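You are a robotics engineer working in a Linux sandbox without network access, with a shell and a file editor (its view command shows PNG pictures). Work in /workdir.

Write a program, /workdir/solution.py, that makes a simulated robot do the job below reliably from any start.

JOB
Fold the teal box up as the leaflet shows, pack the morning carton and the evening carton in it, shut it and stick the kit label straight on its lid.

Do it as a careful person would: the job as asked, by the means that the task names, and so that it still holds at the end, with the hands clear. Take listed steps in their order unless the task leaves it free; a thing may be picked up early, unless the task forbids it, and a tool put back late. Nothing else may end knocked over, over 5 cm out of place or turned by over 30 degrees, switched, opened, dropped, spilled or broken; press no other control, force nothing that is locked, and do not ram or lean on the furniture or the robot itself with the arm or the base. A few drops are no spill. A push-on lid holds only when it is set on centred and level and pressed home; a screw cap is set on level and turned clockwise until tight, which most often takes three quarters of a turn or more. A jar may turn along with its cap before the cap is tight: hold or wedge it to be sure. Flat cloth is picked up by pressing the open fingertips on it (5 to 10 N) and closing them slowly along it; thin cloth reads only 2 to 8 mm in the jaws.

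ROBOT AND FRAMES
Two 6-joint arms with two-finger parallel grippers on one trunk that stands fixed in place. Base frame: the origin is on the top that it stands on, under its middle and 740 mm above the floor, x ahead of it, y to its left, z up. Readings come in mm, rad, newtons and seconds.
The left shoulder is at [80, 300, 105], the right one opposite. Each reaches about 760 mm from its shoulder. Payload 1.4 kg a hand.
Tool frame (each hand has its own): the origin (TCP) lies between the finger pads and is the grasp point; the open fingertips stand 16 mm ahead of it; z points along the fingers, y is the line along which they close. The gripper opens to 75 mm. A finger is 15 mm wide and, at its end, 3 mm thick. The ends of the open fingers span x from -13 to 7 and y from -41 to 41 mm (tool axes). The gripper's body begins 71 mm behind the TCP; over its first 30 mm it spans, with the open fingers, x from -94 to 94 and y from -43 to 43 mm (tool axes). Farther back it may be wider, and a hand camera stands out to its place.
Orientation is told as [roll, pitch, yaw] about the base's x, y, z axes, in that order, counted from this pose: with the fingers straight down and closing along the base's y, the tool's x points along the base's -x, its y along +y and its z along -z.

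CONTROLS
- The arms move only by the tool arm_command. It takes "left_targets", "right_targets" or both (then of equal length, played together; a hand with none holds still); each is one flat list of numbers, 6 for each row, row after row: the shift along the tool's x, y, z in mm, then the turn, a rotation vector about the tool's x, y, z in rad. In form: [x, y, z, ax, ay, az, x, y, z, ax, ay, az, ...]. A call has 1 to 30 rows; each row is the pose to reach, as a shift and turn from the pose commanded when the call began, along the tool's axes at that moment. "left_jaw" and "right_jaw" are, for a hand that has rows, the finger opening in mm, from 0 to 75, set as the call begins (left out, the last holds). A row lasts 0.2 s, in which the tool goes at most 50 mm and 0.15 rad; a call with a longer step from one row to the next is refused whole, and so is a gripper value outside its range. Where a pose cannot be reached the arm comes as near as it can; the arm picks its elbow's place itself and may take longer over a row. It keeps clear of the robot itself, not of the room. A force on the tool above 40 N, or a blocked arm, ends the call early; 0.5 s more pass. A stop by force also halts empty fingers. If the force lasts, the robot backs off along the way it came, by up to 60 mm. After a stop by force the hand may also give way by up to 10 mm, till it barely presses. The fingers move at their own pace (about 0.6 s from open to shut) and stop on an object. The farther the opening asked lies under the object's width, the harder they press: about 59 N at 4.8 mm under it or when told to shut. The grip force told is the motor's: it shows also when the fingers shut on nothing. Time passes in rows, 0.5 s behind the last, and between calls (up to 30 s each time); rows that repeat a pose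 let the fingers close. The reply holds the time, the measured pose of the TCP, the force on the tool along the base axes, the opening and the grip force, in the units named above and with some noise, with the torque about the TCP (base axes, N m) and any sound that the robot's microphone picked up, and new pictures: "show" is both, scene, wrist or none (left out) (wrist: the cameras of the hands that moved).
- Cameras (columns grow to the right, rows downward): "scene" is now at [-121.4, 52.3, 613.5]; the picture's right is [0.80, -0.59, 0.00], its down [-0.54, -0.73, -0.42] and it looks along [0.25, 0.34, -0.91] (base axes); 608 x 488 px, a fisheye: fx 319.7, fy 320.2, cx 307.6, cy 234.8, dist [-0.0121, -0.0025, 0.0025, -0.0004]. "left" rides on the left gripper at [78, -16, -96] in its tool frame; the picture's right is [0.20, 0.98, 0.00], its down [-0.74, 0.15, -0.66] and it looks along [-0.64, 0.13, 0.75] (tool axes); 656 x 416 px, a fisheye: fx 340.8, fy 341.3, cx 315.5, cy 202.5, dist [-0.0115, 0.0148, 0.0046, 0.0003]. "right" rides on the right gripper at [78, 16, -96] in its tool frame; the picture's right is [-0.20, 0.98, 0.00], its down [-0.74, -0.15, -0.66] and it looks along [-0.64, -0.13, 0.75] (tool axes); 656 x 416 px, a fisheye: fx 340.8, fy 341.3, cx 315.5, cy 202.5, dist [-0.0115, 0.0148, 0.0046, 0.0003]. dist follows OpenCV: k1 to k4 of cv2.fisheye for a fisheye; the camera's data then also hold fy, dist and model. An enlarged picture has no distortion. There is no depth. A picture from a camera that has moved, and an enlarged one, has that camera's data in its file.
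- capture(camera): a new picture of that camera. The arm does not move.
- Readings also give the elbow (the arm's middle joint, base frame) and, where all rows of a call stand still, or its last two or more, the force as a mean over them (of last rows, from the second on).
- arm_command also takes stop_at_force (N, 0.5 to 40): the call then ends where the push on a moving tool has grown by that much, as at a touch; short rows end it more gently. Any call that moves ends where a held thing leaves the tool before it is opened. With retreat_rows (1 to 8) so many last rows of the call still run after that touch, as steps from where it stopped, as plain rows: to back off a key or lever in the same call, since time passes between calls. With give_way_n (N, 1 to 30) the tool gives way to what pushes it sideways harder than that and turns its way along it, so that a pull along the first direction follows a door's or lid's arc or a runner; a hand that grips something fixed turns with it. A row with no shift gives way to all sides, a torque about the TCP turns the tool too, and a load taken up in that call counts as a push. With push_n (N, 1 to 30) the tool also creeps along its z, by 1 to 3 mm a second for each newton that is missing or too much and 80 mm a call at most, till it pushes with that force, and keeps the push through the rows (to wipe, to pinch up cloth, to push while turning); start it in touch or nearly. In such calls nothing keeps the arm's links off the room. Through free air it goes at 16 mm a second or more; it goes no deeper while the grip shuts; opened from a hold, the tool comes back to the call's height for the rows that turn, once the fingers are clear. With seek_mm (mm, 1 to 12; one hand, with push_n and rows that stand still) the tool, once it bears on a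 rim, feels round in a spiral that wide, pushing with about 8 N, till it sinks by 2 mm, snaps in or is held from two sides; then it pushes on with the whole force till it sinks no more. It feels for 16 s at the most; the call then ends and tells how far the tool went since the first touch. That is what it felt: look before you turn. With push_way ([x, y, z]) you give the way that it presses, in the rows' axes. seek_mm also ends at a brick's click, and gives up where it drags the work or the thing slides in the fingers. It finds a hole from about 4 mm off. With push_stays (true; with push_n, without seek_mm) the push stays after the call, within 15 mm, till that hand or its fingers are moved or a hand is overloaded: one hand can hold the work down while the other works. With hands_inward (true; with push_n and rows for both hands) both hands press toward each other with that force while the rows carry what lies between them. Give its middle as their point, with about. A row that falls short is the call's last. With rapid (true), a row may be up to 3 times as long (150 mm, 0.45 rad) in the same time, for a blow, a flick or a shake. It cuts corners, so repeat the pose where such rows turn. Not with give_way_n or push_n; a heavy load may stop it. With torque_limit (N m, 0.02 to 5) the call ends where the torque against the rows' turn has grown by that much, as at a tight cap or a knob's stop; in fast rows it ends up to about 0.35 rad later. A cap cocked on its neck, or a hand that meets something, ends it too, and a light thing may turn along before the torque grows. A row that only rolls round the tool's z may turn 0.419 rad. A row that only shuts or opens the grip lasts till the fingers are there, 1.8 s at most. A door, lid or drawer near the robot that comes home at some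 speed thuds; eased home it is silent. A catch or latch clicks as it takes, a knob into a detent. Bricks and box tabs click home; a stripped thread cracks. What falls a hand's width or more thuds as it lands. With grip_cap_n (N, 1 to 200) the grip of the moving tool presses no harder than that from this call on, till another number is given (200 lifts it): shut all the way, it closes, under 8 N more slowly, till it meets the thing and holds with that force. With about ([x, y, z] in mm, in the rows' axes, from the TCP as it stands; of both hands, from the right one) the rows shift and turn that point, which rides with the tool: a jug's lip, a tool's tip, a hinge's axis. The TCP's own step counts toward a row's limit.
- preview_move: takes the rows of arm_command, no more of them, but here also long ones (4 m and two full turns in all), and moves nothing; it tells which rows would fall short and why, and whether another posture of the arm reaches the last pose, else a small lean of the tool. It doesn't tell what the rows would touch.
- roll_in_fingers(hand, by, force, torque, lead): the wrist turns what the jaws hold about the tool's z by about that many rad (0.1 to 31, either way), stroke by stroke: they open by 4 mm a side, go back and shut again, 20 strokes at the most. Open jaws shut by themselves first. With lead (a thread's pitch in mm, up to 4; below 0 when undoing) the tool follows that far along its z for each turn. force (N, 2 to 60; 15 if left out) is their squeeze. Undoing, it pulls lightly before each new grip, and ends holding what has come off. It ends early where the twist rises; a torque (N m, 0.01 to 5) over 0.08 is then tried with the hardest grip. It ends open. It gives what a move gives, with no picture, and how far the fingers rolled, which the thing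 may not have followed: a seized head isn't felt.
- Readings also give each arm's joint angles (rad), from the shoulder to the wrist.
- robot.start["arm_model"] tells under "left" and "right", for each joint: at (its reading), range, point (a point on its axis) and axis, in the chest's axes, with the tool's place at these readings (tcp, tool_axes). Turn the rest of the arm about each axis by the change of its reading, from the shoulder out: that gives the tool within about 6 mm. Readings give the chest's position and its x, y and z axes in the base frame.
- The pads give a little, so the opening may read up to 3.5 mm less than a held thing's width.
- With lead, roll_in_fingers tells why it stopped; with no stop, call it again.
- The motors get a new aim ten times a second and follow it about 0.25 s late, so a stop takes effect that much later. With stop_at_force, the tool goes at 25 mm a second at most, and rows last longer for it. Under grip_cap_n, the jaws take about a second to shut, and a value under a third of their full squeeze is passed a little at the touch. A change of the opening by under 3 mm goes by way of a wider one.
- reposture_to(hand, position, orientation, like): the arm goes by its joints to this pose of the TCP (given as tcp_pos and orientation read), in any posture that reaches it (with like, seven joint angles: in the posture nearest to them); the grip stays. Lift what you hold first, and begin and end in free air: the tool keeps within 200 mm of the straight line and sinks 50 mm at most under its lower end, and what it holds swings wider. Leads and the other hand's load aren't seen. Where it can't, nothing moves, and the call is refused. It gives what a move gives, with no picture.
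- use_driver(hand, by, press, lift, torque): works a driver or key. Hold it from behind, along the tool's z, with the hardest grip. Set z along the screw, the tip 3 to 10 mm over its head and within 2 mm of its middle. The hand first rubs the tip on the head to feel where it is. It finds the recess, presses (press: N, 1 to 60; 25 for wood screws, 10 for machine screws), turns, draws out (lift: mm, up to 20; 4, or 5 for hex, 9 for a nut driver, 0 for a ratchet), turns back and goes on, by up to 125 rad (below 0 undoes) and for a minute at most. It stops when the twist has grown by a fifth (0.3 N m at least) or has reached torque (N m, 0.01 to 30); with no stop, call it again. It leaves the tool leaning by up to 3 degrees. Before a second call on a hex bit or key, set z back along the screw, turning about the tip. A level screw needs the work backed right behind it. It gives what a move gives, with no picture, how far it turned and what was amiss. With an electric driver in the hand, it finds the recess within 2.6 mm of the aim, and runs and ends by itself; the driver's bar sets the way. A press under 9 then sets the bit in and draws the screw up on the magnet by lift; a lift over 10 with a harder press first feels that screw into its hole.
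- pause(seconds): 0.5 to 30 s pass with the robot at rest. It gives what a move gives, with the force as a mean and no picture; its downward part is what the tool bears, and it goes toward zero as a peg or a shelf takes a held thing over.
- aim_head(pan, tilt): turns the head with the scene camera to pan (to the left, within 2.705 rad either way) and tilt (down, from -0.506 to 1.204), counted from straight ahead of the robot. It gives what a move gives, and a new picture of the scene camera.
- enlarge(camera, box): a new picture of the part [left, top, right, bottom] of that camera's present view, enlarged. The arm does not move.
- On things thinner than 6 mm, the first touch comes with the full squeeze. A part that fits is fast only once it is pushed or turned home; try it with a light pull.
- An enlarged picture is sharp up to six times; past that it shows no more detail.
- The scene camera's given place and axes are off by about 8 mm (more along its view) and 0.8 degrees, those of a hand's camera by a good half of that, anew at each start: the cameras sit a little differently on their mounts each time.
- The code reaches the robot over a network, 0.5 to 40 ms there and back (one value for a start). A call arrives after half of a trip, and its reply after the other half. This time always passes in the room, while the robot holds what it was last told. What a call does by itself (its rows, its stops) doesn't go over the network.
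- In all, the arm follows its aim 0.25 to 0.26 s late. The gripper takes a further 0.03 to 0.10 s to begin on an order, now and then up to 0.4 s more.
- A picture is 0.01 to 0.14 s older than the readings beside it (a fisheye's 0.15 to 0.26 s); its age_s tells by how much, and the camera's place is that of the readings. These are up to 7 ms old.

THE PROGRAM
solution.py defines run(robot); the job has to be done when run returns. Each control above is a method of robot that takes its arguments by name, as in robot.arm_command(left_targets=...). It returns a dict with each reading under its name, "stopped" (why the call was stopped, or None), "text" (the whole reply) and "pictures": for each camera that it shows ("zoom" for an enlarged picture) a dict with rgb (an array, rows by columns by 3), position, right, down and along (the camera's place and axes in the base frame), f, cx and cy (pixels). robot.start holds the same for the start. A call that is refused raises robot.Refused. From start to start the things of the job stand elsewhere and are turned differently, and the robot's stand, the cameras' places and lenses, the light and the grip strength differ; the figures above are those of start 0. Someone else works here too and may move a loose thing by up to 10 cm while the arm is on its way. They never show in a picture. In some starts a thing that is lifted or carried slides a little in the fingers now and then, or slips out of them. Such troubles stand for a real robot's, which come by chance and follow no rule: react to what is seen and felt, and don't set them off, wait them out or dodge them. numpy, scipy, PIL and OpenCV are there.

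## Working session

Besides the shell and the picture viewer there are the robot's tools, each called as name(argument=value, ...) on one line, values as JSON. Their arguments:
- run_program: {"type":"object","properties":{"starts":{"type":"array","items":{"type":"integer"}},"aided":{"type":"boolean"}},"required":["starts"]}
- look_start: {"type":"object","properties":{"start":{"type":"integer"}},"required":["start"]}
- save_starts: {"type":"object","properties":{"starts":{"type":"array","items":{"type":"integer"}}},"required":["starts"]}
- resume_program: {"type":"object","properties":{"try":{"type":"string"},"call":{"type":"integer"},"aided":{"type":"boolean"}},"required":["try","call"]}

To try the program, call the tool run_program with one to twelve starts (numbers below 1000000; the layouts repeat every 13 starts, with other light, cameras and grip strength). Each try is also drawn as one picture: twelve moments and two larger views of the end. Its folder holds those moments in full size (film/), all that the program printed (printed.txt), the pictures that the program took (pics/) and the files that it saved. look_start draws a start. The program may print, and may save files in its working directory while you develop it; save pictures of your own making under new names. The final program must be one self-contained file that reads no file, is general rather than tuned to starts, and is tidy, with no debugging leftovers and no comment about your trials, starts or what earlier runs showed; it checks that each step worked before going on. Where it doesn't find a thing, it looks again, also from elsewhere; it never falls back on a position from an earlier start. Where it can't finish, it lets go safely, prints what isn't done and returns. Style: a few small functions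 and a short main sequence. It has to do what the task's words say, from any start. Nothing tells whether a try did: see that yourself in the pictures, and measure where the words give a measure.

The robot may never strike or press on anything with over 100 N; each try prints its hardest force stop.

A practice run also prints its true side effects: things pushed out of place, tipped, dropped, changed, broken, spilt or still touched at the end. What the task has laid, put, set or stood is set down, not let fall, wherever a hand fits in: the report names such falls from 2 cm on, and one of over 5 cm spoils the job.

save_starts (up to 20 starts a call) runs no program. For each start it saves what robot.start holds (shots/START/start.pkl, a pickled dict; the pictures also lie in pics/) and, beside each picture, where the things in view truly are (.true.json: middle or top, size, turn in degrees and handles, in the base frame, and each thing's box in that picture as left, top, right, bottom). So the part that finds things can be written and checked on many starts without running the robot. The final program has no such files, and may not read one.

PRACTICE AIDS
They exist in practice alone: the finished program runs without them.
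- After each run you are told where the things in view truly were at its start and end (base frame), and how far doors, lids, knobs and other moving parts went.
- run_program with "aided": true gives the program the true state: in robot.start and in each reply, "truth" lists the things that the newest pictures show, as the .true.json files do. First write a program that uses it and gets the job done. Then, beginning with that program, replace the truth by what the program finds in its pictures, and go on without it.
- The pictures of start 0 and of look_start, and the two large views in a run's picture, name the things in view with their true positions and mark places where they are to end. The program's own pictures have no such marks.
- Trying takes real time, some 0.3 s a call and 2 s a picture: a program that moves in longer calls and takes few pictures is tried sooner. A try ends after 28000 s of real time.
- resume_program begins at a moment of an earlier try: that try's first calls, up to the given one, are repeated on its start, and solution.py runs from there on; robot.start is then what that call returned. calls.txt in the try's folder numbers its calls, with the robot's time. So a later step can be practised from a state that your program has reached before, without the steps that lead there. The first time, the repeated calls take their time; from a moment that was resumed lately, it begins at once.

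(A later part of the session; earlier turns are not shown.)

```bash
cd /workdir/dev; cat fold.py side.py
```

```text
from lay import *

# ---- Back wall, front wall and ears ----


def hold(arm, spot, force, stance):
    """Presses the flat card onto the table with the shut fingers."""
    def at(z, force=0):
        return arm.at((*spot, z), stance, CORNER, -force * Z)

    arm.other.park()
    arm.travel(at(35), jaw=1)
    arm.move(at(20), at(12), at(7), at(CARD), at(CARD, force))
    arm.will_leave((at(35), 1))


def follow(arm, at, angles, parts, most):
    """Goes along an arc in several parts, each of which makes up for the hand's lag in the one before."""
    lag = np.zeros(3)
    for part in np.array_split(angles, parts):
        arm.move(*[at(angle, lag) for angle in part], step=14)
        behind = arm.lag(at(part[-1], 0))
        arm.rig.note(f"follow {np.round(part[-1])} {behind}", arm)  # dev
        arm.rig.check(length(behind) < 2 * most, f"the {arm.hand} hand is stuck")
        lag = np.clip(lag + behind, -most, most)


def take_edge(arm, x):
    """One open finger's corner presses against the wing's cut edge and takes it up by friction; tells whether it held."""
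    point, outward, radius = (CORNER[0], -22.5, CORNER[2]), ray(Y, X, 19), 178 - 0.347 * x

    def at(angle, behind=0, force=0, lift=0):
        spot = (x, 51.5, 0) + radius * ray(Y, Z, angle) + behind * outward
        edge = shift(*arm.mirror * spot) @ hinged(0 * Z, "z", -19 * arm.side) @ hinged(0 * Z, "x", 0.5 * angle - 8)
        push = lift * ray(Y, Z, angle + 90) - force * ray(outward, Z, angle)
        return arm.at(0 * Z, (30, 0, 90), point, box=arm.rig.box @ edge)[0], arm.rig.box[:3, :3] @ (arm.mirror * push)

    arm.travel(at(14, 16), jaw=45)
    arm.move(*[at(angle, 8) for angle in (8, 4, 2, 1)], at(0, 7, 0, -2), at(0, 3, 1.5, -1.5), at(0, 0, 3.5, -1), at(0, 0, 5.5, -1), rest=1)
    arm.will_leave((at(32, 25), 45))
    arm.rig.note("bite", arm, point=point)  # dev
    arm.move(at(0, 0, 5.5, -0.5), *[at(a, 0, min(5.5, 7 - a / 10), min(1.2, a / 8)) for a in np.r_[0:2:0.4, 2:8:1.2, 8:41:2.5]])
    arm.rig.note("lifted", arm, point=point)  # dev
    if held := length(arm.where(point)[1:] - [51.5, 0]) > radius - 7:
        arm.rig.call("pause", seconds=4)
        arm.rig.folds["back"] = 14
        arm.move(*[at(20 + 20 * share, 0, 3 * share, share) for share in (0.8, 0.6, 0.4, 0.2, 0)], at(20, 9))
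    return held


def lift_lid(arm):
    hold(arm.other, (0, -10), 13, (25, 0, 90))
    arm.rig.check(any(take_edge(arm, x) for x in (95, 103, 88)), "the finger slips off the card's edge")


def sweep_back(arm, stance, force, top):
    """The shut fingers reach behind the wing's edge and lead the lid and the back wall up; the crease needs time to set."""
    start = arm.rig.folds.get("back") or 18

    def at(angle, shifted=0, force=0, bite=0):
        upright = max(angle, 90)
        where = (97, 51.5, 1.5) + 145 * ray(Y, Z, angle) - min(19, 1.5 * start) * ray(Y, Z, upright) - 4 * ray(Y, Z, upright + 90)
        push = force * ray(Y, Z, angle + 90) - bite * max(0, np.cos(np.radians(angle))) ** 2 * ray(Y, Z, angle)
        return arm.at(where + shifted, stance(angle), CORNER, push)

    behind = (12 + start / 6) * Y
    arm.travel(at(start, behind + 40 * Z), jaw=1)
    arm.move(at(start, behind), at(start), at(start, bite=2.6), step=12)
    follow(arm, lambda angle, lag: at(angle, lag, force * min(1, (angle - start) / 20), 2.6), np.linspace(start + 4, top, 16), 4, 15)
    arm.rig.call("pause", seconds=9)
    arm.rig.folds["back"] = 0.54 * top
    arm.move(*[at(top - share * (0.42 * top + 10), 0, (1 - share) * force) for share in np.linspace(0, 1, 9)], step=16)
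    arm.rise(35)


def bend_back(arm):
    hold(arm.other, (28, -16), 13, (28, 0, 90))
    sweep_back(arm, lambda angle: (35, min(0.3 * angle - 10, 14), min(70 + angle / 3, 90)), 1.1, 98)


def raise_back(arm):
    hold(arm.other, (120, 0), 13, (40, 0, 0))
    sweep_back(arm, lambda angle: (38, 8, 90), 1.3, 142)


def tip_over(arm):
    """Presses the raised lid down, so that the box comes to lie on it or to lean on what stands behind."""
    rig, back = arm.rig, arm.rig.folds.get("back") or 47

    def on_lid(angle, above=0):
        return arm.at((40, 51.5, 5 + above) + 85 * ray(Y, Z, angle), (25, 0, 90), CORNER)

    arm.travel(on_lid(back, 35), jaw=1)
    arm.move(*[on_lid(angle) for angle in np.linspace(back + 10, 14, 10)], step=12)
    rig.folds.update(back=back, base=16 * bool(rig.walls) - back)
    rig.note("tipped", arm)  # dev
    arm.leave(on_lid(14, 60))
    arm.park()
    locate(rig, ["base"])
    rig.check(rig.folds["base"] < -18, "the box does not stay on its back")


def bend_front(arm):
    """Takes the front wall, which stands in the air while the box lies on its back, and folds it against the table."""
    def on_wall(tilt, slope, before=0, above=0):
        box = arm.rig.box @ hinged((0, 51.5, 0), "x", -tilt) @ hinged((0, -51.5, 1.5), "x", tilt + 90 - slope)
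        return arm.at((30, -51.5 - before, 34 - before / 4 + above), (30, 0, 90), CORNER, box=box)

    arm.other.park()
    if not arm.rig.folds.get("base"):
        tip_over(arm)
    tilt = -arm.rig.folds["base"]
    arm.travel(on_wall(tilt, tilt + 35, 22, 45), jaw=60)
    arm.move(on_wall(tilt, tilt + 35, 22), step=12)
    arm.pinch(30, 1, 6)
    arm.rig.note("pinched", arm)  # dev
    arm.move(*[on_wall(share * tilt, 102 + share * (tilt - 67), share * 22) for share in np.linspace(1, 0, 14)], rest=14)
    arm.rig.folds.update(base=0, front=54)
    arm.move(on_wall(0, 85))
    arm.will_leave((on_wall(0, 85, 20, 10), 50), (on_wall(0, 85, 20, 50), 50))


def on_front(arm, slope=91, force=0, lifted=0, above=0):
    box = shift(z=lifted) @ arm.rig.box @ hinged((0, -51.5, 1.5), "x", 90 - slope)
    lean = 20 if arm.rig.folds.get(arm.hand + " outer") else 33
    return arm.at((62, -51.5, 32 + above), (lean, 0, 90), CORNER, -force * Z, box)


def on_side(arm, slope=90, force=0, lifted=0):
    along = -5 if arm.rig.folds.get(arm.other.hand + " inner", 0) > 75 else 12
    return arm.at((85, along, 26 + lifted), (0, 50, 0), TIP, -force * Z)


def grip_front(arm):
    """Takes the leaning front wall between the upright fingers, which sets it upright, and presses it onto the table."""
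    def astride_front(slope, above=0):
        return shift(*arm.rig.box[:3, 1] * (3 - 45 * np.cos(np.radians(slope)))) @ on_front(arm, 85, above=above - 2)[0], 0 * Z

    slope = arm.rig.folds.get("front", 54)
    arm.travel(astride_front(slope, 50), jaw=50)
    arm.move(astride_front(slope), step=14)
    arm.pinch(40, 1, 6)
    arm.grip, arm.rig.folds["front"], rest = on_front, 90, max(slope - 2, 62)
    arm.will_leave((astride_front(rest, 5), 50), (astride_front(rest, 50), 50), springs={"front": rest})
    if slope < 60:
        arm.move(on_front(arm), on_front(arm, 100, 6), rest=20)
    arm.move(on_front(arm), on_front(arm, force=8))
    arm.rig.note("gripped", arm, point=CORNER)  # dev


def grip_side(arm):
    """Clamps a finished side wall, and with it the ears within."""
    before = shift(*arm.rig.box[:3, :3] @ [15 * arm.side, -35, 0]) @ on_side(arm, lifted=60)[0], 0 * Z
    arm.travel(before, jaw=34)
    arm.move(on_side(arm, lifted=50), on_side(arm), step=14)
    arm.pinch(45, 6.5, 12)
    arm.grip = on_side
    arm.will_leave((on_side(arm, lifted=50), 30), (before, 30))
    arm.move(on_side(arm, force=8))
    arm.rig.note("clamped", arm)  # dev


def take_hold(arm, grip):
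    if arm.grip is not grip:
        arm.rig.park()
        locate(arm.rig)
        (grip_front if grip is on_front else grip_side)(arm)
        locate(arm.rig)


def fold_flap(arm, name, at, force, top):
    """Pushes an ear or a wing well past its place, to which it then springs back."""
    start = arm.rig.folds.get(name, 0)
    arm.travel(at(start - 18, 35 * X + 25 * Z), jaw=1)
    arm.move(at(start - 18, 25 * X), at(start - 18), step=14)
    follow(arm, lambda angle, lag: at(angle, lag, force), np.linspace(start, top, 12), 3, 8)
    arm.rig.call("pause", seconds=5)
    arm.rig.folds[name] = 88
    arm.leave(*[at(angle) for angle in (130, 110, 90, 70)], at(70, 30 * X + 28 * Z))


def fold_ear(arm, wall):
    take_hold(arm.other, on_front)
    s = PANELS[wall][1][1]
    leaning = hinged((0, s * 51.5, 1.5), "x", s * (arm.rig.folds[wall] - 90))

    def at(angle, shifted=0, force=0):
        way = ray(X, -s * Y, angle + 90)
        where = carry(leaning, (85, s * 51.5, 34) + 34 * ray(X, -s * Y, angle) - 8 * way)
        stance = (21, 0, 90) if wall == "front" else (42, np.interp(angle, [10, 90], [0, 30]), np.interp(angle, [70, 130], [0, 80]))
        return arm.at(where + shifted, stance, TIP, force * way)

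    fold_flap(arm, f"{arm.hand} {wall} ear", at, 1.3, 154 + 4 * s)


def fold_front_ear(arm):
    fold_ear(arm, "front")


def fold_back_ear(arm):
    fold_ear(arm, "back")
from fold import *

# ---- The double side walls ----


def side_panels(hand):
    return [f"{hand} {panel}" for panel in ("outer", "top", "inner")]


def behind_side(arm, angle, force=0, shifted=0):
    where = (88.2, -26, 1.5) + 104 * ray(X, Z, angle) + shifted
    return arm.at(where, (np.interp(angle, [20, 90], [42, 10]), angle / 3.5, (angle - 96) / 4), TIP, force * ray(X, Z, angle + 90))


def raise_side(arm):
    """The other hand lifts the box, so that this one gets under the flat side wall and can bend it up."""
    holder, held = arm.other, on_side if arm.rig.folds.get(arm.other.hand + " inner") else on_front
    take_hold(holder, held)
    arm.travel(behind_side(arm, 10, shifted=38 * X + 50 * Z), jaw=1)
    holder.move(held(holder), held(holder, 72), held(holder, 72, lifted=55), step=12)
    arm.move(behind_side(arm, 10, shifted=38 * X), behind_side(arm, 10), step=14)
    arm.rig.play({arm: arm.way([behind_side(arm, 20, 0.7)], 9), holder: holder.way([held(holder, 72), held(holder, 72, 6)], 9)})
    arm.rig.note("down", arm, holder)  # dev
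    arm.move(*[behind_side(arm, angle, 0.9) for angle in range(30, 91, 10)])
    holder.move(held(holder, force=8), rest=15)
    arm.rig.note("up", arm)  # dev
    arm.rig.folds[arm.hand + " outer"] = 48
    arm.leave(*[behind_side(arm, angle) for angle in range(80, 35, -10)], behind_side(arm, 40, shifted=30 * X + 30 * Z))


def wedge_ears(arm, landing):
    """Drags the back wall upright by its ear and bears on both ears with the fingers' flat, which keeps both walls up.

    The farther from the wall the fingers land on the ear, in degrees, the less they raise it.
    """
    def at(angle, push=(0, 0, 0), shifted=0):
        return arm.at((86, 38.5, 1.5) + 58 * ray(Y, Z, angle) + shifted, (62, 30, 0), (-5, -5.3, -2), push)

    start = arm.rig.folds["back"] + landing
    arm.travel(at(start, shifted=30 * Z), jaw=1)
    arm.move(at(start, shifted=7 * Z), at(start), at(start, -4 * Z), step=6)
    arm.rig.note("landed", arm)  # dev
    arm.move(*[at(angle, (0, 0.02 * (100 - angle), -5)) for angle in np.linspace(start, 131, 8)], at(131, -13 * Z), rest=1)
    arm.rig.note("wedged", arm)  # dev
    arm.will_leave((at(131, shifted=10 * Z), 1), (at(131, shifted=(45, -15, 28)), 1), springs={"back": 75})
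    arm.rig.folds["back"] = 87


def prop_walls(arm):
    """Props the front and the back wall with the other hand. Too low, their ears block the side's top; too high, they do themselves."""
    rig, landing = arm.rig, 37
    take_hold(arm, on_front)
    arm.move(on_front(arm, 89, 8))
    for _ in range(4):
        wedge_ears(arm.other, landing)
        locate(rig)
        if abs(miss := rig.folds["back"] - 87) < 3:
            rig.folds["front"], arm.other.springs["front"] = 87, 60
            arm.will_leave((on_front(arm, 89), 0), (on_front(arm, 89, above=50), 30))
            return arm.release()
        landing = np.clip(landing + 0.8 * miss, 29, 44)
        arm.other.release()
        locate(rig)
    raise Trouble("the back wall does not stand upright")


def astride(arm, depth, lean, jaw, push=(-1.5, 0, 0), angle=90):
    """The outer fingertip against the outer wall, so far below its top."""
    where = (89.7, -8, 1.5) + (59 - depth) * ray(X, Z, angle)
    return arm.at(where, (lean, 28, 0), (0.5, -jaw / 2, 16), push)


def roll_over(arm):
    """Pushes the outer wall upright and the inner one over its top, and ends with the fingers astride them."""
    def rolling(angle, jaw=0):
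        way = ray(X, Z, angle + 90)
        return arm.at((88, -8, 60.6) + 46 * ray(X, Z, angle) - 4 * way, (12, 28, 0), (0.5, jaw / 2, 16), 1.4 * way - 0.3 * X)

    arm.clicked = False
    outer, top, inner = (arm.rig.folds.get(name, 0) for name in side_panels(arm.hand))
    if top + inner < 45:
        arm.travel(behind_side(arm, 30, shifted=35 * X + 30 * Z), jaw=1)
        arm.move(*[behind_side(arm, angle, 0.7) for angle in np.linspace(30, 90, 8)])
        arm.move(*[rolling(angle) for angle in range(95, 150, 6)])
        arm.move(rolling(155, 20), rolling(160, 45), *[rolling(angle, 60) for angle in range(165, 190, 4)], jaw=60)
    elif outer < 75:
        arm.travel(astride(arm, -45, 45, OPEN, 0 * X, 32), jaw=OPEN)
        arm.move(*[astride(arm, 13, np.interp(angle, [45, 90], [45, 12]), OPEN, -0.5 * X, angle) for angle in range(30, 91, 10)])
    else:
        arm.travel(astride(arm, -30, 12, 30, 0 * X), jaw=60)
        arm.move(astride(arm, 13, 12, 30, 0 * X), step=12)
    arm.move(astride(arm, 13, 12, 46), astride(arm, 15, 12, 46), astride(arm, 18, 12, 46), jaw=46, rest=2)
    arm.rig.call("pause", seconds=9)
    arm.rig.note("rolled", arm)  # dev


def seat_tab(arm):
    """Squeezes the two walls lightly and strokes down them, which sinks the tab into its slot, then presses it home."""
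    def stroke(depth, force=0):
        return arm.at((85, -28 + 0.53 * max(depth, 38), 60.6 - depth), (0, 28, 0), TIP, (0, 0.3 * force, -force))

    def on_top(height, force=0):
        return arm.at((80.5, -5, height), (66, 25, 0), (-4, -4.3, 2), (0.1 * force, 0, -force))

    rig = arm.rig
    rig.folds.update(dict.fromkeys(side_panels(arm.hand), 90))
    arm.will_leave((stroke(-22), 30))
    arm.move(astride(arm, 26, 4, 46), astride(arm, 38, -3, 46, (-1, 0, -4)), step=8)
    for _ in range(2):
        arm.move(astride(arm, 38, -3, 36, (-0.5, 0, -2)), jaw=36)
        arm.move(*[astride(arm, 38, -2, jaw, -2 * Z) for jaw in (28, 20, 12)], *[stroke(38, force) for force in (2, 3, 5)],
                 *[stroke(depth, 7) for depth in range(41, 53, 2)], stroke(51, 4), jaw=8.9, cap=25)
        rig.note("stroked", arm)  # dev
        if arm.clicked:
            break
    arm.travel(on_top(85), jaw=1)
    arm.move(on_top(70), on_top(63, 2), on_top(62, 14), step=5, rest=4)
    rig.note("pressed", arm)  # dev
    arm.leave(on_top(63), on_top(85))
    rig.check(arm.clicked, f"the {arm.hand} tab did not click into its slot")


def close_first_side(arm):
    """The front and the back wall have to be held up until the side is clamped."""
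    prop_walls(arm)
    arm.park()
    locate(arm.rig)
    roll_over(arm)
    seat_tab(arm)
    arm.other.springs = {}
    grip_side(arm)


def close_second_side(arm):
    take_hold(arm.other, on_side)
    roll_over(arm)
    seat_tab(arm)
```

```bash
cd /workdir/runs; sed -n '/=== call 246/,$p' 074_start0/out.txt | cut -c1-220 | head -40; echo; sed -n '/=== call 355/,$p' 074_start4/out.txt | cut -c1-220 | head -30; ls 074_start0/film | head -20; cat ../dev/show.py ../dev/calls.py ../dev/path.py
```

```text
=== call 246 t=525 real=876 fold_side_right
[246] >> raise_side right -0  
[246] better right 14 [ 250.4  153.9 -107.1]  
[247] slid [ 250.4  153.9 -107.1] l:(54.8 -42.1 37.9) e(-3.3 6.8 3.0) F(-0.5 -0.7 -10.9) w2.6  box[259,152,2]-108/0 B69 F89 lBE82 lW56 rBE83 rFE84
[248] located q0.84 B(257.0 150.1 -108.1) err(0.1 -0.6 0.0) B70/69 
[252] down r:(189.8 -23.3 33.5) e(3.8 2.7 -3.6) F(-1.9 -0.7 0.1) w0.0 l:(55.7 -64.2 33.9) e(-1.9 -2.4 0.7) F(-2.0 3.8 -11.9) w2.6  box[258,154,2]-108/0 F72 lBE82 rBE83 rFE84 rI8 rO16 rT9
[254] up r:(88.0 -25.9 105.4) e(-0.2 0.1 -0.1) F(-0.5 -0.0 0.2) w0.0  box[258,154,2]-108/0 F90 lBE82 rI6 rO86 rT6 rW47
[257] located q0.81 B(255.8 152.3 -107.6) err(-0.0 -0.8 0.6) B69/69 rO47/46 
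=== call 258 t=556 real=958 fold_side_right
[258] >> close_first_side right 1  
[258] better right 15 [ 258.4  146.4 -105.2]  
[259] slid [ 258.4  146.4 -105.2] l:(54.1 -48.5 37.7) e(-2.2 0.0 2.8) F(-0.5 0.0 -9.8) w2.6  box[262,147,2]-105/0 B69 F90 lBE82 lW56 rBE83 rFE86
[260] located q0.82 B(259.8 145.7 -105.4) err(-0.5 -0.9 -0.2) B70/69 
[263] located q0.78 B(263.1 144.9 -106.6) err(0.2 -0.4 0.6) B70/70 F57/57 
[268] gripped r:(59.9 -56.8 38.1) e(-2.1 -5.8 6.1) F(-0.3 0.6 -9.0) w2.6  box[259,151,2]-107/0 B70 F91 lBE82 rBE83 rFE87 rO45 rW47
[269] located q0.92 B(257.3 148.8 -106.6) err(0.3 -0.2 0.6) B70/70 
[272] landed l:(66.2 24.0 52.9) e(-1.1 -1.7 -0.1) F(-0.9 0.9 -4.1) w0.0  box[259,151,2]-107/0 B71 F89 lBE83 lW56 rBE83 rFE84 rO45
[273] wedged l:(65.8 8.6 48.7) e(-1.6 3.9 7.3) F(0.1 -0.2 -12.3) w0.0  box[259,151,2]-107/0 B86 F89 lBE82 lFE84 lW56 rBE83 rFE85 rO45
[274] located q0.93 B(257.3 149.6 -106.7) err(-0.5 -0.4 0.5) B85/86 
[278] located q0.77 B(257.9 150.0 -106.6) err(-1.0 0.1 0.6) B86/86 
TROUBLE the right hand is blocked ['close_first_side', 'roll_over', 'move']
[282] then l:(64.3 8.4 48.9) e(-1.7 3.9 7.6) F(0.2 -0.3 -12.3) w0.0 r:(120.0 -8.4 68.6) e(48.7 -0.4 17.5) F(-8.7 2.6 -13.3) w58.9  box[260,152,2]-107/0 lBE81 lFE84 lW56 rBE94 rFE95 rT14 rW118
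[288] poor fit 0.13  
[290] located q0.73 B(303.8 236.7 -118.3) err(-0.3 -1.3 -0.1) B77/78 F54/54 rO51/50 rT5/3 rI-3/1 rFE85/84 rBE84/83 
[290] >> close_first_side right -165  
[290] better right 14 [ 291.3  204.  -101.5]  
[291] located q0.70 B(303.6 236.6 -118.3) err(-0.1 -1.4 -0.1) B77/78 F54/54 
TROUBLE the right hand is blocked ['move_box', 'slide', 'take_hold', 'grip_front', 'move']
[293] then l:(142.4 -47.1 212.6) e(-0.2 -1.6 3.9) F(0.7 0.9 -1.8) w0.0 r:(136.5 -34.2 9.3) e(79.4 43.2 -22.4) F(-0.4 -1.4 -18.1) w49.4  box[1262,55,-689]165/75  <293:heard: thud>
[296] poor fit 0.00  
[298] located q0.00 B(556.4 297.9 -171.0) err(744.3 -55.1 24.2) B77/79 F110/54 rO50/39 rT0/1 rI0/0 rFE95/83 rBE84/83 
TROUBLE the box does not look as it should []
[298] then l:(-174.3 -114.8 213.3) e(-1.3 -0.8 4.6) F(1.2 -0.1 -2.0) w0.0 r:(295.4 642.0 210.1) e(2.8 -2.2 1.3) F(-0.7 0.5 -1.2) w49.8  box[1262,55,-689]165/75 
[299] poor fit 0.00  
[301] located q0.00 B(702.2 448.9 -162.4) err(643.1 -239.0 32.8) B77/79 F110/54 rO40/39 rT0/1 rI0/0 rFE95/83 rBE84/83 
TROUBLE the box does not look as it should []
[301] then l:(-338.6 -47.9 213.5) e(-1.2 -1.0 4.8) F(1.3 0.1 -2.1) w0.0 r:(571.5 682.2 209.9) e(2.5 -2.6 1.1) F(-0.6 0.6 -1.1) w49.8  box[1262,55,-689]165/75 
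[302] poor fit 0.00  
[304] located q0.00 B(701.8 669.0 -151.6) err(701.2 -451.4 43.6) B75/79 F110/54 rO50/39 rT0/1 rI0/0 rFE85/83 rBE84/83 
TROUBLE the box does not look as it should []

=== call 355 t=824 real=1244 fold_side_left
[355] >> close_first_side left -5  
[355] better left 15 [269.  -78.1 -90.6]  
[356] slid [269.  -78.1 -90.6] r:(49.2 -53.6 40.1) e(-4.8 -4.1 5.2) F(-0.4 1.1 -10.4) w2.7  box[265,-68,3]-90/1 B71 F92 lBE83 rBE82 rFE85 rO2 rW52
[357] located q0.86 B(267.3 -71.2 -91.5) err(0.6 1.2 -0.1) B72/71 
[360] located q0.76 B(274.5 -74.5 -86.1) err(-0.5 -1.5 0.3) B72/71 F57/58 
[365] gripped l:(57.2 -52.7 36.7) e(-4.8 -1.7 4.7) F(0.2 0.2 -8.6) w2.6  box[272,-77,2]-85/0 B71 F91 lBE82 lO45 lW48 rBE82 rFE81
[366] located q0.80 B(271.6 -79.6 -86.0) err(-0.2 -1.3 0.3) B71/71 
[369] landed r:(65.3 21.8 55.5) e(-2.0 -2.7 2.8) F(-0.8 1.0 -4.8) w0.2  box[272,-77,2]-85/0 B69 F89 lBE82 lO45 rBE84 rFE81 rW52
[370] wedged r:(65.5 6.5 49.9) e(-1.8 1.8 8.5) F(0.1 -0.0 -13.0) w0.2  box[272,-77,2]-85/0 B83 F89 lBE83 lO45 rBE81 rFE78 rW52
[371] located q0.59 B(271.6 -78.9 -86.0) err(-1.0 -1.2 0.3) B84/83 
[373] located q0.60 B(271.5 -79.0 -86.0) err(-0.8 -1.3 0.3) B80/83 
[375] landed r:(65.4 17.2 52.5) e(-1.9 -1.6 2.1) F(0.7 -0.5 -4.6) w0.2  box[272,-77,2]-85/0 B76 F89 lBE83 lO45 rBE83 rFE78 rW51
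[376] wedged r:(65.8 7.0 49.8) e(-1.5 2.3 8.4) F(-0.5 0.1 -13.6) w0.2  box[272,-77,2]-85/0 B83 F89 lBE83 lO44 rBE81 rFE74 rW51
[377] located q0.57 B(271.7 -78.9 -86.0) err(-0.9 -1.1 0.3) B83/83 
[379] located q0.61 B(271.6 -79.0 -86.0) err(-0.9 -1.2 0.3) B80/83 
[381] landed r:(65.9 19.5 52.9) e(-1.4 -2.3 1.3) F(0.5 -0.0 -3.8) w0.2  box[272,-77,2]-85/0 B77 F89 lBE83 lO44 rBE82 rFE74 rW52
[382] wedged r:(66.2 7.5 49.5) e(-1.1 2.8 8.1) F(-0.4 0.0 -13.2) w0.2  box[272,-77,2]-85/0 B85 F89 lBE83 lO44 rBE81 rFE71 rW52
[383] located q0.55 B(271.6 -79.0 -86.0) err(-0.9 -1.2 0.4) B86/85 
[387] located q0.66 B(272.5 -80.0 -86.2) err(0.2 -0.4 0.1) B85/85 
TROUBLE the left hand is blocked ['close_first_side', 'roll_over', 'move']
[391] then l:(121.0 -5.7 70.1) e(49.7 2.3 19.0) F(-9.4 3.7 -16.1) w58.9 r:(65.7 7.0 49.3) e(-0.4 2.9 7.9) F(-1.6 0.5 -13.7) w0.2  box[273,-77,2]-85/0 lBE101 lFE110 lT17 lW122 rBE79 rFE70 rW52
00_0s.png
01_25s.png
02_61s.png
03_100s.png
04_131s.png
05_191s.png
06_270s.png
07_383s.png
08_530s.png
09_629s.png
10_658s.png
11_662s.png
"""show.py RUN COLS WIDTH calls... : pictures of these calls from the run's log -> pics/m.png"""
from ana import *
L=load(sys.argv[1]);ims=[]
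for a in sys.argv[4:] or [n for n in L if L[n]['name'] in ('enlarge','capture')]:
    n=int(a);im=lp(L[n])['rgb'].copy();w=int(sys.argv[3]);im=cv2.resize(im,(w,im.shape[0]*w//im.shape[1]),interpolation=cv2.INTER_AREA);cv2.putText(im,str(n),(3,14),0,.5,(255,255,0));ims.append(im)
mont(ims,int(sys.argv[2]),int(sys.argv[3]))
"""calls.py RUN A B: truth and forces per call"""
from ana import *
from lab import tline
L=load(sys.argv[1])
for n in range(int(sys.argv[2]),int(sys.argv[3])+1):
    r=L[n]
    if 'left_force' in r: print(n,r['name'],r['clock'],*[f"{h[0]}:{np.round(r[h+'_tcp_pos'])} F{r[h+'_force']} w{r[h+'_gripper_width']}" for h in SIDE],tline(r),r['stopped'] or '')
"""path.py RUN CALL [every]: commanded TCP of a call in the frame of the true box before it"""
from ana import *
from lab import *
L=load(sys.argv[1]);n=int(sys.argv[2]);r=L[n];p=next(L[k] for k in range(n-1,0,-1) if 'left_force' in L[k]);B=tplace(next(thing(L[k]) for k in range(n-1,0,-1) if thing(L[k])))
for h in SIDE:
    if h+'_targets' in r['kw']:
        T=rpy_pose(p[h+'_tcp_pos'],p[h+'_orientation'])
        for row in np.reshape(r['kw'][h+'_targets'],(-1,6))[::int((sys.argv[3:]+[2])[0])]:
            P=inverse(B)@T@from_row(row);print(h[0],P[:3,3].round(),P[:3,2].round(2),P[:3,0].round(2))
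```

```bash
cd /workdir/runs; sed -n '/=== call 206/,/=== call 246/p' 074_start0/out.txt | grep -v located | cut -c1-200; echo; grep -n -E 'fold_back_ear|W[0-9]' 068_start10/out.txt | cut -c1-200 | head; echo;  grep -B6 -A1 'hand is stuck' 074_start10/out.txt 074_start3/out.txt -h | grep -v located | cut -c1-200
```

```text
=== call 206 t=424 real=665 fold_ears_left
[206] >> fold_back_ear left 15  
[209] follow 43.0 [-3.1 -2.2  2.1] l:(117.5 45.2 33.9) e(2.2 2.6 -3.4) F(0.1 -1.3 2.1) w0.1  box[247,156,2]-97/0 F90 lBE21
[210] follow 101.0 [-5.7 -8.6 -2.4] l:(94.4 33.6 45.4) e(10.9 10.1 1.8) F(-3.3 -0.3 -1.0) w0.1  box[250,153,6]-99/3 F90 lBE65 lO-2 lW49 rO3
[211] follow 158.0 [ 1.7 -2.  -3.1] l:(55.6 42.2 41.6) e(7.2 10.3 3.9) F(-1.3 -0.9 0.7) w0.1  box[251,151,5]-100/2 B73 F90 lBE141 lO-2 lW58 rO2
=== call 216 t=450 real=713 fold_ears_left
=== call 217 t=451 real=717 fold_side_right
[217] >> fold_front_ear right 15  
[225] gripped l:(57.8 -53.9 34.9) e(-4.2 -3.0 2.9) F(-0.1 0.2 -9.5) w2.6  box[252,146,2]-96/0 B72 F91 lBE82 lW56
[229] follow 41.0 [-2.4  7.3  0.7] r:(118.5 -43.0 33.2) e(2.5 -7.8 -0.8) F(-1.0 2.1 0.2) w0.0  box[253,147,2]-96/0 B72 F91 lBE82 rFE28
[230] follow 95.0 [ 5.3 -1.  -2.1] r:(84.0 -16.3 35.3) e(-3.4 -6.7 0.6) F(-0.7 1.0 0.3) w0.0  box[254,147,2]-95/0 F91 lBE82 rFE109 rW7
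[231] follow 150.0 [-2.1 -4.5  0.9] r:(61.7 -23.2 33.5) e(-0.7 -2.0 0.9) F(-0.6 -0.7 -0.5) w0.0  box[254,147,2]-95/0 B72 F91 lBE82 rFE144 rW7
=== call 236 t=498 real=811 fold_side_right
[236] >> fold_back_ear right 15  
[239] follow 43.0 [-5.3  2.3  5.2] r:(120.0 42.8 31.4) e(4.7 -2.1 -6.4) F(-2.1 -0.8 -1.0) w0.0  box[253,147,2]-96/0 F91 lBE82 rBE28 rFE84 rW7
[240] follow 101.0 [-3.9 -6.5 -2. ] r:(89.4 36.8 42.8) e(8.1 6.3 -5.5) F(-1.0 -1.5 1.7) w0.0  box[257,150,2]-93/0 F91 lBE82 rBE76 rFE84 rW68
[241] follow 158.0 [ 4.3  0.3 -3.6] r:(52.2 42.5 42.0) e(3.7 4.5 0.1) F(-0.7 0.3 0.1) w0.0  box[256,149,2]-94/0 B72 F91 lBE82 rBE144 rFE84 rW48
=== call 246 t=525 real=876 fold_side_right

34:[115] lifted l:(98.2 161.6 91.1) e(3.2 -0.1 -3.1) F(-0.8 -3.0 -0.4) w45.8  box[228,6,2]-94/0 B32 lW7 lid12
38:[128] follow 30.0 [-4.   0.6  2.7] l:(95.0 181.1 54.1) e(2.3 -0.9 -5.6) F(-0.3 -1.9 0.3) w0.1  box[228,6,2]-94/0 B26 lW2 lid5
39:[129] follow 49.0 [-3.2 -1.2  2. ] l:(95.7 151.5 94.2) e(7.1 0.6 -5.8) F(-1.2 -1.5 0.3) w0.1  box[228,6,2]-94/0 B43 lW4 lid9
40:[130] follow 69.0 [-0.6 -2.8 -0.3] l:(95.5 110.7 125.1) e(10.1 3.0 -2.0) F(-2.1 -1.2 -0.4) w0.1  box[228,6,2]-94/0 B63 lW4 lid9
41:[131] follow 88.0 [ 0.3 -1.8 -0.9] l:(95.3 61.4 136.6) e(10.4 4.2 0.1) F(-2.3 -1.4 -1.0) w0.1  box[228,6,2]-94/0 B83 lW8 lid8
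51:[156] follow 89.0 [ 1.4 -1.3 -1.3] l:(91.0 60.0 131.5) e(0.2 -2.5 -1.4) F(0.0 -0.9 -0.1) w0.0  box[233,5,4]-95/2 B86 lW6 lid5 rO2
52:[157] follow 115.0 [-1.4 -2.1  0.7] l:(94.6 3.1 119.8) e(2.4 -0.5 -1.4) F(-1.0 -0.7 -1.4) w0.0  box[233,5,2]-95/0 lW6 lid5
53:[158] follow 142.0 [ 2.   0.2 -1.5] l:(91.8 -45.7 88.2) e(1.0 -0.7 1.2) F(0.0 -0.8 -0.4) w0.0  box[233,5,1]-95/0 lW5 lid7 rBE-4
66:[184] >> fold_back_ear left 15  
82:[214] >> fold_back_ear right 15  

[213] follow 150.0 [-2.  -4.7  0.8] r:(61.1 -23.1 32.2) e(1.3 -2.0 -1.5) F(-0.2 -0.7 0.8) w0.0  box[255,22,2]-111/0 B71 F90 lBE81 lFE87 rFE148
=== call 218 t=472 real=742 fold_side_right
[218] >> fold_back_ear right 15  
[221] follow 43.0 [-4.4  1.5  4.2] r:(119.9 43.9 33.4) e(4.6 -1.6 -4.5) F(-5.2 -0.8 -3.7) w0.0  box[255,22,2]-111/0 F90 lBE81 lFE87 rBE25 rFE86
[222] follow 101.0 [-16.   -4.3   8.6] r:(102.3 35.1 32.3) e(20.0 4.7 -15.4) F(-0.5 -2.3 4.6) w0.0  box[264,31,2]-107/0 F91 lBE81 lFE87 rBE56 rFE86 rW50
TROUBLE the right hand is stuck ['fold_ears', 'fold_back_ear', 'fold_ear', 'fold_flap', 'follow']
[222] then l:(62.3 -50.1 38.9) e(0.8 2.7 4.1) F(-2.5 -0.5 -13.6) w2.6 r:(102.3 35.1 32.3) e(20.0 4.7 -15.4) F(-0.5 -2.3 4.6) w0.0  box[264,31,2]-107/0 F91 lBE81 lFE87 rBE56 rFE86 rW50
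--
[208] follow 150.0 [ 1.9 -3.1 -0.6] l:(57.7 -24.6 34.1) e(2.6 -5.1 -1.2) F(-0.9 -0.6 0.6) w0.1  box[237,123,2]-108/0 B74 F90 lFE161
=== call 213 t=443 real=680 fold_ears_left
[213] >> fold_back_ear left 14  
[216] follow 43.0 [-4.2 -0.7  3.5] l:(118.9 44.7 33.0) e(3.6 0.9 -4.6) F(-1.5 -1.0 0.5) w0.1  box[236,125,2]-106/1 F91 lBE22 lFE94
[217] follow 101.0 [-16.4 -13.4   0.6] l:(106.2 39.3 43.5) e(23.8 13.0 -2.4) F(-6.4 0.4 -1.9) w0.1  box[241,117,6]-111/3 F90 lBE52 lFE94 lO-2 lW41 rO3
TROUBLE the left hand is stuck ['fold_back_ear', 'fold_ear', 'fold_flap', 'follow']
[217] then l:(106.2 39.3 43.5) e(23.8 13.0 -2.4) F(-6.4 0.4 -1.9) w0.1 r:(62.2 -47.6 43.9) e(-2.6 4.2 9.0) F(-1.1 -0.4 -10.1) w2.9  box[241,117,6]-111/3 F90 lBE52 lFE94 lO-2 lW41 rO3
--
[256] follow 150.0 [-2.1 -4.8  0.9] r:(61.3 -23.0 32.2) e(1.0 -2.2 -1.2) F(-0.2 -0.5 0.8) w0.0  box[234,62,2]-113/0 B68 F90 lBE86 rFE148
=== call 261 t=566 real=918 fold_side_right
[261] >> fold_back_ear right 9  
[264] follow 43.0 [-3.6 -0.5  3. ] r:(118.4 48.3 34.1) e(3.1 0.7 -4.0) F(-4.7 -0.9 -4.1) w0.0  box[233,62,2]-114/0 F90 lBE86 rBE20 rFE86
[265] follow 101.0 [-17.1  -5.1   8.7] r:(103.4 38.7 33.5) e(20.4 7.9 -14.3) F(-4.4 -0.3 -0.7) w0.0  box[241,68,2]-110/0 F91 lBE86 rBE51 rFE86 rW49
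TROUBLE the right hand is stuck ['fold_ears', 'fold_back_ear', 'fold_ear', 'fold_flap', 'follow']
[265] then l:(61.7 -48.1 38.8) e(1.5 1.5 3.9) F(-2.5 -0.3 -14.2) w2.8 r:(103.4 38.7 33.5) e(20.4 7.9 -14.3) F(-4.4 -0.3 -0.7) w0.0  box[241,68,2]-110/0 F91 lBE86 rBE51 rFE86 rW49
```

```bash
cd /workdir/dev; cat box.py geo.py; cat ../dev_v1/*.py | grep -n -A22 'def fold_ear' | head -60
```

```text
from kin import *

# ---- The box: its x points to its right side, its y to the lid; folds are angles in degrees ----

CARD, LID_TOP = 3.0, 60.0
# Panels of the flat blank: parent, direction from the crease, distance of the crease, corners counter-clockwise.
# The middle panels give their right half alone. The base's angle is the whole box's tilt about its back edge.
MIDDLE_PANELS = {
    "base": (None, (0, 1), 51.5, [(88.2, -51.5), (88.2, 51.5)]),
    "front": ("base", (0, -1), 51.5, [(85, -110.3), (85, -51.5)]),
    "back": ("base", (0, 1), 51.5, [(85, 51.5), (85, 110.5)]),
    "lid": ("back", (0, 1), 110.5, [(76.6, 110.5), (76.6, 210)]),
    "tuck": ("lid", (0, 1), 210, [(72.8, 210), (72.8, 242.5), (71.2, 250), (66.8, 256.4), (60.4, 260.7), (52.8, 262.3)]),
}
SIDE_PANELS = {
    "outer": ("base", 88.2, [(88.2, -53), (147.3, -53), (147.3, 53), (88.2, 53)]),
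    "top": ("outer", 147.3, [(147.3, -49), (154.1, -48.6), (154.1, 48.6), (147.3, 49)]),
    "inner": ("top", 154.1, [(154.1, -48.6), (210.5, -45.7), (210.5, 45.7), (154.1, 48.6)]),
    "front ear": ("front", 85, [(85, -108), (107, -106.7), (131.1, -92.5), (131.1, -58.5), (127.5, -54.8), (85, -54.8)]),
    "back ear": ("back", 85, [(85, 54.8), (127.5, 54.8), (131.1, 58.5), (131.1, 92.5), (107, 106.7), (85, 108)]),
    "wing": ("lid", 76.6, [(76.6, 112.5), (84, 113.3), (92, 117), (102, 124), (111, 133), (120, 144), (127, 155.3),
                           (127, 186), (76.6, 203.5)]),
}


def list_panels():
    panels = {name: (parent, way, at, half + [(-x, y) for x, y in half[::-1]])
              for name, (parent, way, at, half) in MIDDLE_PANELS.items()}
    for side, s in (("right", 1), ("left", -1)):
        for name, (parent, at, corners) in SIDE_PANELS.items():
            parent = f"{side} {parent}" if parent in SIDE_PANELS else parent
            panels[f"{side} {name}"] = (parent, (s, 0), at, [(s * x, y) for x, y in corners[::s]])
    return panels


def list_rims(step=5.0):
    """Points along all panels' edges: the panel's number, the point and the edge's direction, which corners lack."""
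    rims = []
    for number, (*_, corners) in enumerate(PANELS.values()):
        ring = np.c_[corners, np.zeros(len(corners))]
        for a, b in zip(ring, np.roll(ring, -1, 0)):
            n = max(1, int(length(b - a) / step))
            rims += [(number, a + t * (b - a), unit(b - a) * (t > 0)) for t in np.r_[0, (np.arange(n) + 0.5) / n]]
    return [np.array(column) for column in zip(*rims)]


def draw_blank():
    numbers = np.full((600, 600), 255, np.uint8)
    for number, (*_, corners) in enumerate(PANELS.values()):
        cv2.fillConvexPoly(numbers, np.round(corners).astype(np.int32) + 300, number)
    return numbers


PANELS = list_panels()
BLANK = draw_blank()
RIM_PANEL, RIM_POINT, RIM_WAY = list_rims()
RIM_CORNER = ~RIM_WAY.any(1)
CREASES = np.array([shift(dx * at, dy * at, CARD / 2) @ turn("z", np.arctan2(-dx, dy)) for _, (dx, dy), at, _ in PANELS.values()])


def panel_at(points):
    x, y, _ = np.moveaxis(np.clip(np.round(points) + 300, 0, 599).astype(int), -1, 0)
    return BLANK[y, x]


def list_spots(step=22):
    """Points all over the blank and along its edges, with their panels' numbers."""
    points = np.transpose(grid(range(-220, 221, step), range(-121, 270, step), [0]))
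    points = points[panel_at(points) < 255]
    return np.r_[panel_at(points), RIM_PANEL[::4]], np.r_[points, RIM_POINT[::4]]


def panel_frames(folds):
    """Where each panel's flat coordinates have gone."""
    frames, bends = {}, CREASES @ turn("x", np.radians([folds.get(name, 0) for name in PANELS])) @ inverse(CREASES)
    for name, bend in zip(PANELS, bends):
        frames[name] = frames.get(PANELS[name][0], SAME) @ bend
    return frames


def folded(folds, panels=RIM_PANEL, points=RIM_POINT):
    return carry(np.array(list(panel_frames(folds).values()))[panels], points)
"""convex-piece model of the arms and the box, a z-buffer renderer and distances"""
import numpy as np, cv2, mujoco
from scipy.spatial import ConvexHull
from box import *
def blk(x,y,z): return np.array([(a,b,c) for a in x for b in y for c in z],float)
def cyl(a,b,r,n=14):
    a,b=np.array(a,float),np.array(b,float);d=unit(b-a);u=unit(np.cross(d,[.3,.5,.8]));v=np.cross(d,u)
    return np.array([e+r*(np.cos(t)*u+np.sin(t)*v) for e in (a,b) for t in np.arange(n)*2*np.pi/n])
SEC=[(16,-5,5.8,0,1.8),(-11,-30,6,0.6,6.6),(-32,-50,6.3,2,15),(-48,-72,6.5,3,21.5),(-58,-94,6.6,3.5,25),(-66,-95,6.6,3.5,25)]
FINGER=[np.array([(x,y,z) for z,x0,x1,y0,y1 in SEC[i:i+2] for x in (x0,x1) for y in (y0,y1)],float) for i in range(5)]
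def parts(h):
    s=SIDE[h];c=np.array([78.3,-16.3*s,-96.8]);C=aim(c,[-.642,.134*s,.755],[.204*s,.979,0])
    return {0:[('upper',np.r_[cyl((0,-32,0),(0,32,0),33),cyl((0,-32,264),(0,32,264),33)])],
     1:[('elbow',np.r_[cyl((0,-46,0),(0,46,0),34),blk((40,70),(-42,42),(35,85))]),('fore',np.r_[blk((70,),(-27,27),(35,85)),cyl((245,-34,60),(245,34,60),31)])],
     2:[('w4',blk((-10,45),(-36,36),(-10,60))),('m5',cyl((74,0,33),(74,0,92),31))],
     3:[('m6',cyl((-32,0,0),(34,0,0),31))],
     4:[('motor',cyl((-44,0,-150),(-44,0,-88),29)),('plate',blk((-95,6.5),(-43,43),(-90,-66))),('lump',blk((-93,-73),(-15,15),(-112,-90))),('stalk',cyl((-18,-4*s,-126),(80,-17*s,-114),6,6)),('cam',carry(C,blk((-12,12),(-12,12),(-26,-2))))]}
def arm_pieces(h,q,w):
    F=links(h,q);o=[(h[0].upper()+n,F[i],v) for i,ps in PARTS[h].items() for n,v in ps]
    for s in (1,-1): o+=[(f"{h[0].upper()}f{'+-'[s<0]}{i}",F[4]@shift(y=s*w/2),v*[1,s,1]) for i,v in enumerate(FINGER)]
    return o
PARTS={h:parts(h) for h in SIDE}
PV={n:np.array([(x,y,z) for x,y in P[3] for z in (0,3)],float) for n,P in PANELS.items()}
def box_pieces(B,A): return [(n,B@F,PV[n]) for n,F in panel_frames(A).items()]
class Dist:
    def __init__(s,extra=()):
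        ps=arm_pieces('left',np.ones(6),0)+arm_pieces('right',np.ones(6),0)+box_pieces(np.eye(4),{})+list(extra);s.id={p[0]:i for i,p in enumerate(ps)}
        x='<mujoco><asset>'+''.join(f'<mesh name="m{i}" vertex="{" ".join(map(str,p[2].ravel()/100))}"/>' for i,p in enumerate(ps))+'</asset><worldbody>'+''.join(f'<body mocap="true"><geom type="mesh" mesh="m{i}"/></body>' for i in range(len(ps)))+'</worldbody></mujoco>'
        s.m=mujoco.MjModel.from_xml_string(x);s.d=mujoco.MjData(s.m)
    def put(s,ps):
        I=[s.id[p[0]] for p in ps];T=np.array([p[1] for p in ps]);s.d.mocap_pos[I]=T[:,:3,3]/100;s.d.mocap_quat[I]=Rotation.from_matrix(T[:,:3,:3]).as_quat()[:,[3,0,1,2]];return np.array(I)
    def near(s,a,b,far=30):
        I,J=s.put(a),s.put(b);mujoco.mj_kinematics(s.m,s.d);P,r=s.d.geom_xpos,s.m.geom_rbound;o=[]
        for i,j in zip(*np.nonzero(np.linalg.norm(P[I,None]-P[J],axis=2)-r[I,None]-r[J]<far/100)):
            d=mujoco.mj_geomDistance(s.m,s.d,I[i],J[j],far/100,None)*100
            if d<far-1e-6 and d!=0: o.append((round(d,1),a[i][0],b[j][0]))
        return sorted(o)
HULL={}
def draw(ps,C,size=(500,400),f=900,proj=None,bg=None):
    W,H=size;Z=np.zeros((H,W),np.float32);im=np.full((H,W,3),225,np.uint8) if bg is None else bg.copy();ID=np.zeros((H,W),np.int32);I=inverse(C)
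    for k,(n,T,v) in enumerate(ps):
        if n not in HULL: hl=ConvexHull(v);HULL[n]=(hl.simplices,hl.equations[:,:3])
        M=I@T;p=carry(M,v)
        if p[:,2].min()<15: continue
        uv=p[:,:2]/p[:,2:]*f+[W/2,H/2] if proj is None else proj(carry(T,v))
        col=np.array((60,190,180) if n in PANELS else (230,140,110) if n[0]=='L' else (130,140,240) if n[0]=='R' else (220,220,120))
        for t,N in zip(HULL[n][0],HULL[n][1]@M[:3,:3].T):
            if N@p[t[0]]>=0: continue
            q=uv[t];x0,y0=np.maximum(np.floor(q.min(0)).astype(int),0);x1,y1=np.minimum(np.ceil(q.max(0)).astype(int)+1,[W,H]);A=np.c_[q,np.ones(3)]
            if x1<=x0 or y1<=y0 or abs(np.linalg.det(A))<.5: continue
            m=np.zeros((y1-y0,x1-x0),np.uint8);cv2.fillConvexPoly(m,((q-[x0,y0])*16).astype(np.int32),1,8,4)
            c=np.linalg.solve(A,1/p[t,2]);z=np.minimum(c[0]*np.arange(x0,x1)+c[1]*np.arange(y0,y1)[:,None]+c[2],(1/p[t,2]).max());m=(m>0)&(z>Z[y0:y1,x0:x1])
            Z[y0:y1,x0:x1][m]=z[m];im[y0:y1,x0:x1][m]=col*(.45+.55*abs(N@unit([-.35,-.6,-.7])));ID[y0:y1,x0:x1][m]=k+1
    e=(ID!=np.roll(ID,1,0))|(ID!=np.roll(ID,1,1));im[e]=im[e]*.5
    return im,ID
def eye(p,at): z=unit(np.array(at,float)-p);return aim(p,z,np.cross(z,[0,0,1]) if abs(z[2])<.999 else [0,-1,0])
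706:def fold_ear(arm, wall, stance, top=150):
707-    s, lag = PANELS[wall][1][1], np.zeros(3)
708-    hinge = np.array([85, s * 51.5, 34])
709-    leaning = hinged((0, s * 51.5, 1.5), "x", s * (arm.rig.folds[wall] - 90))
710-
711-    def at(angle, force=0, shifted=(0, 0, 0)):
712-        way = ray(X, -s * Y, angle + 90)
713-        return arm.at(carry(leaning, hinge + 34 * ray(X, -s * Y, angle) - 8 * way) + shifted, stance(angle), TIP, force * way)
714-
715-    arm.travel(at(-18, shifted=30 * X + 25 * Z), jaw=1)
716-    arm.move(at(-18, shifted=25 * X), at(-18), step=14)
717-    for angles in np.array_split(np.linspace(0, top, 12), 3):
718-        arm.move(*[at(angle, 1.3, lag) for angle in angles])
719-        lag = np.clip(lag + arm.lag(at(angles[-1])), -8, 8)
720-        arm.rig.folds[f"{arm.hand} {wall} ear"] = angles[-1]  # dev
721-        note(arm.rig, f"ear {angles[-1]:.0f}", arm)  # dev
722-    arm.rig.call("pause", seconds=5)
723-    arm.rig.folds[f"{arm.hand} {wall} ear"] = 88
724-    arm.move(*[at(angle) for angle in (130, 110, 90, 70)], at(70, shifted=25 * X + 35 * Z))
725-    note(arm.rig, "released")  # dev
726-
727-
728-def ears(rig):
```

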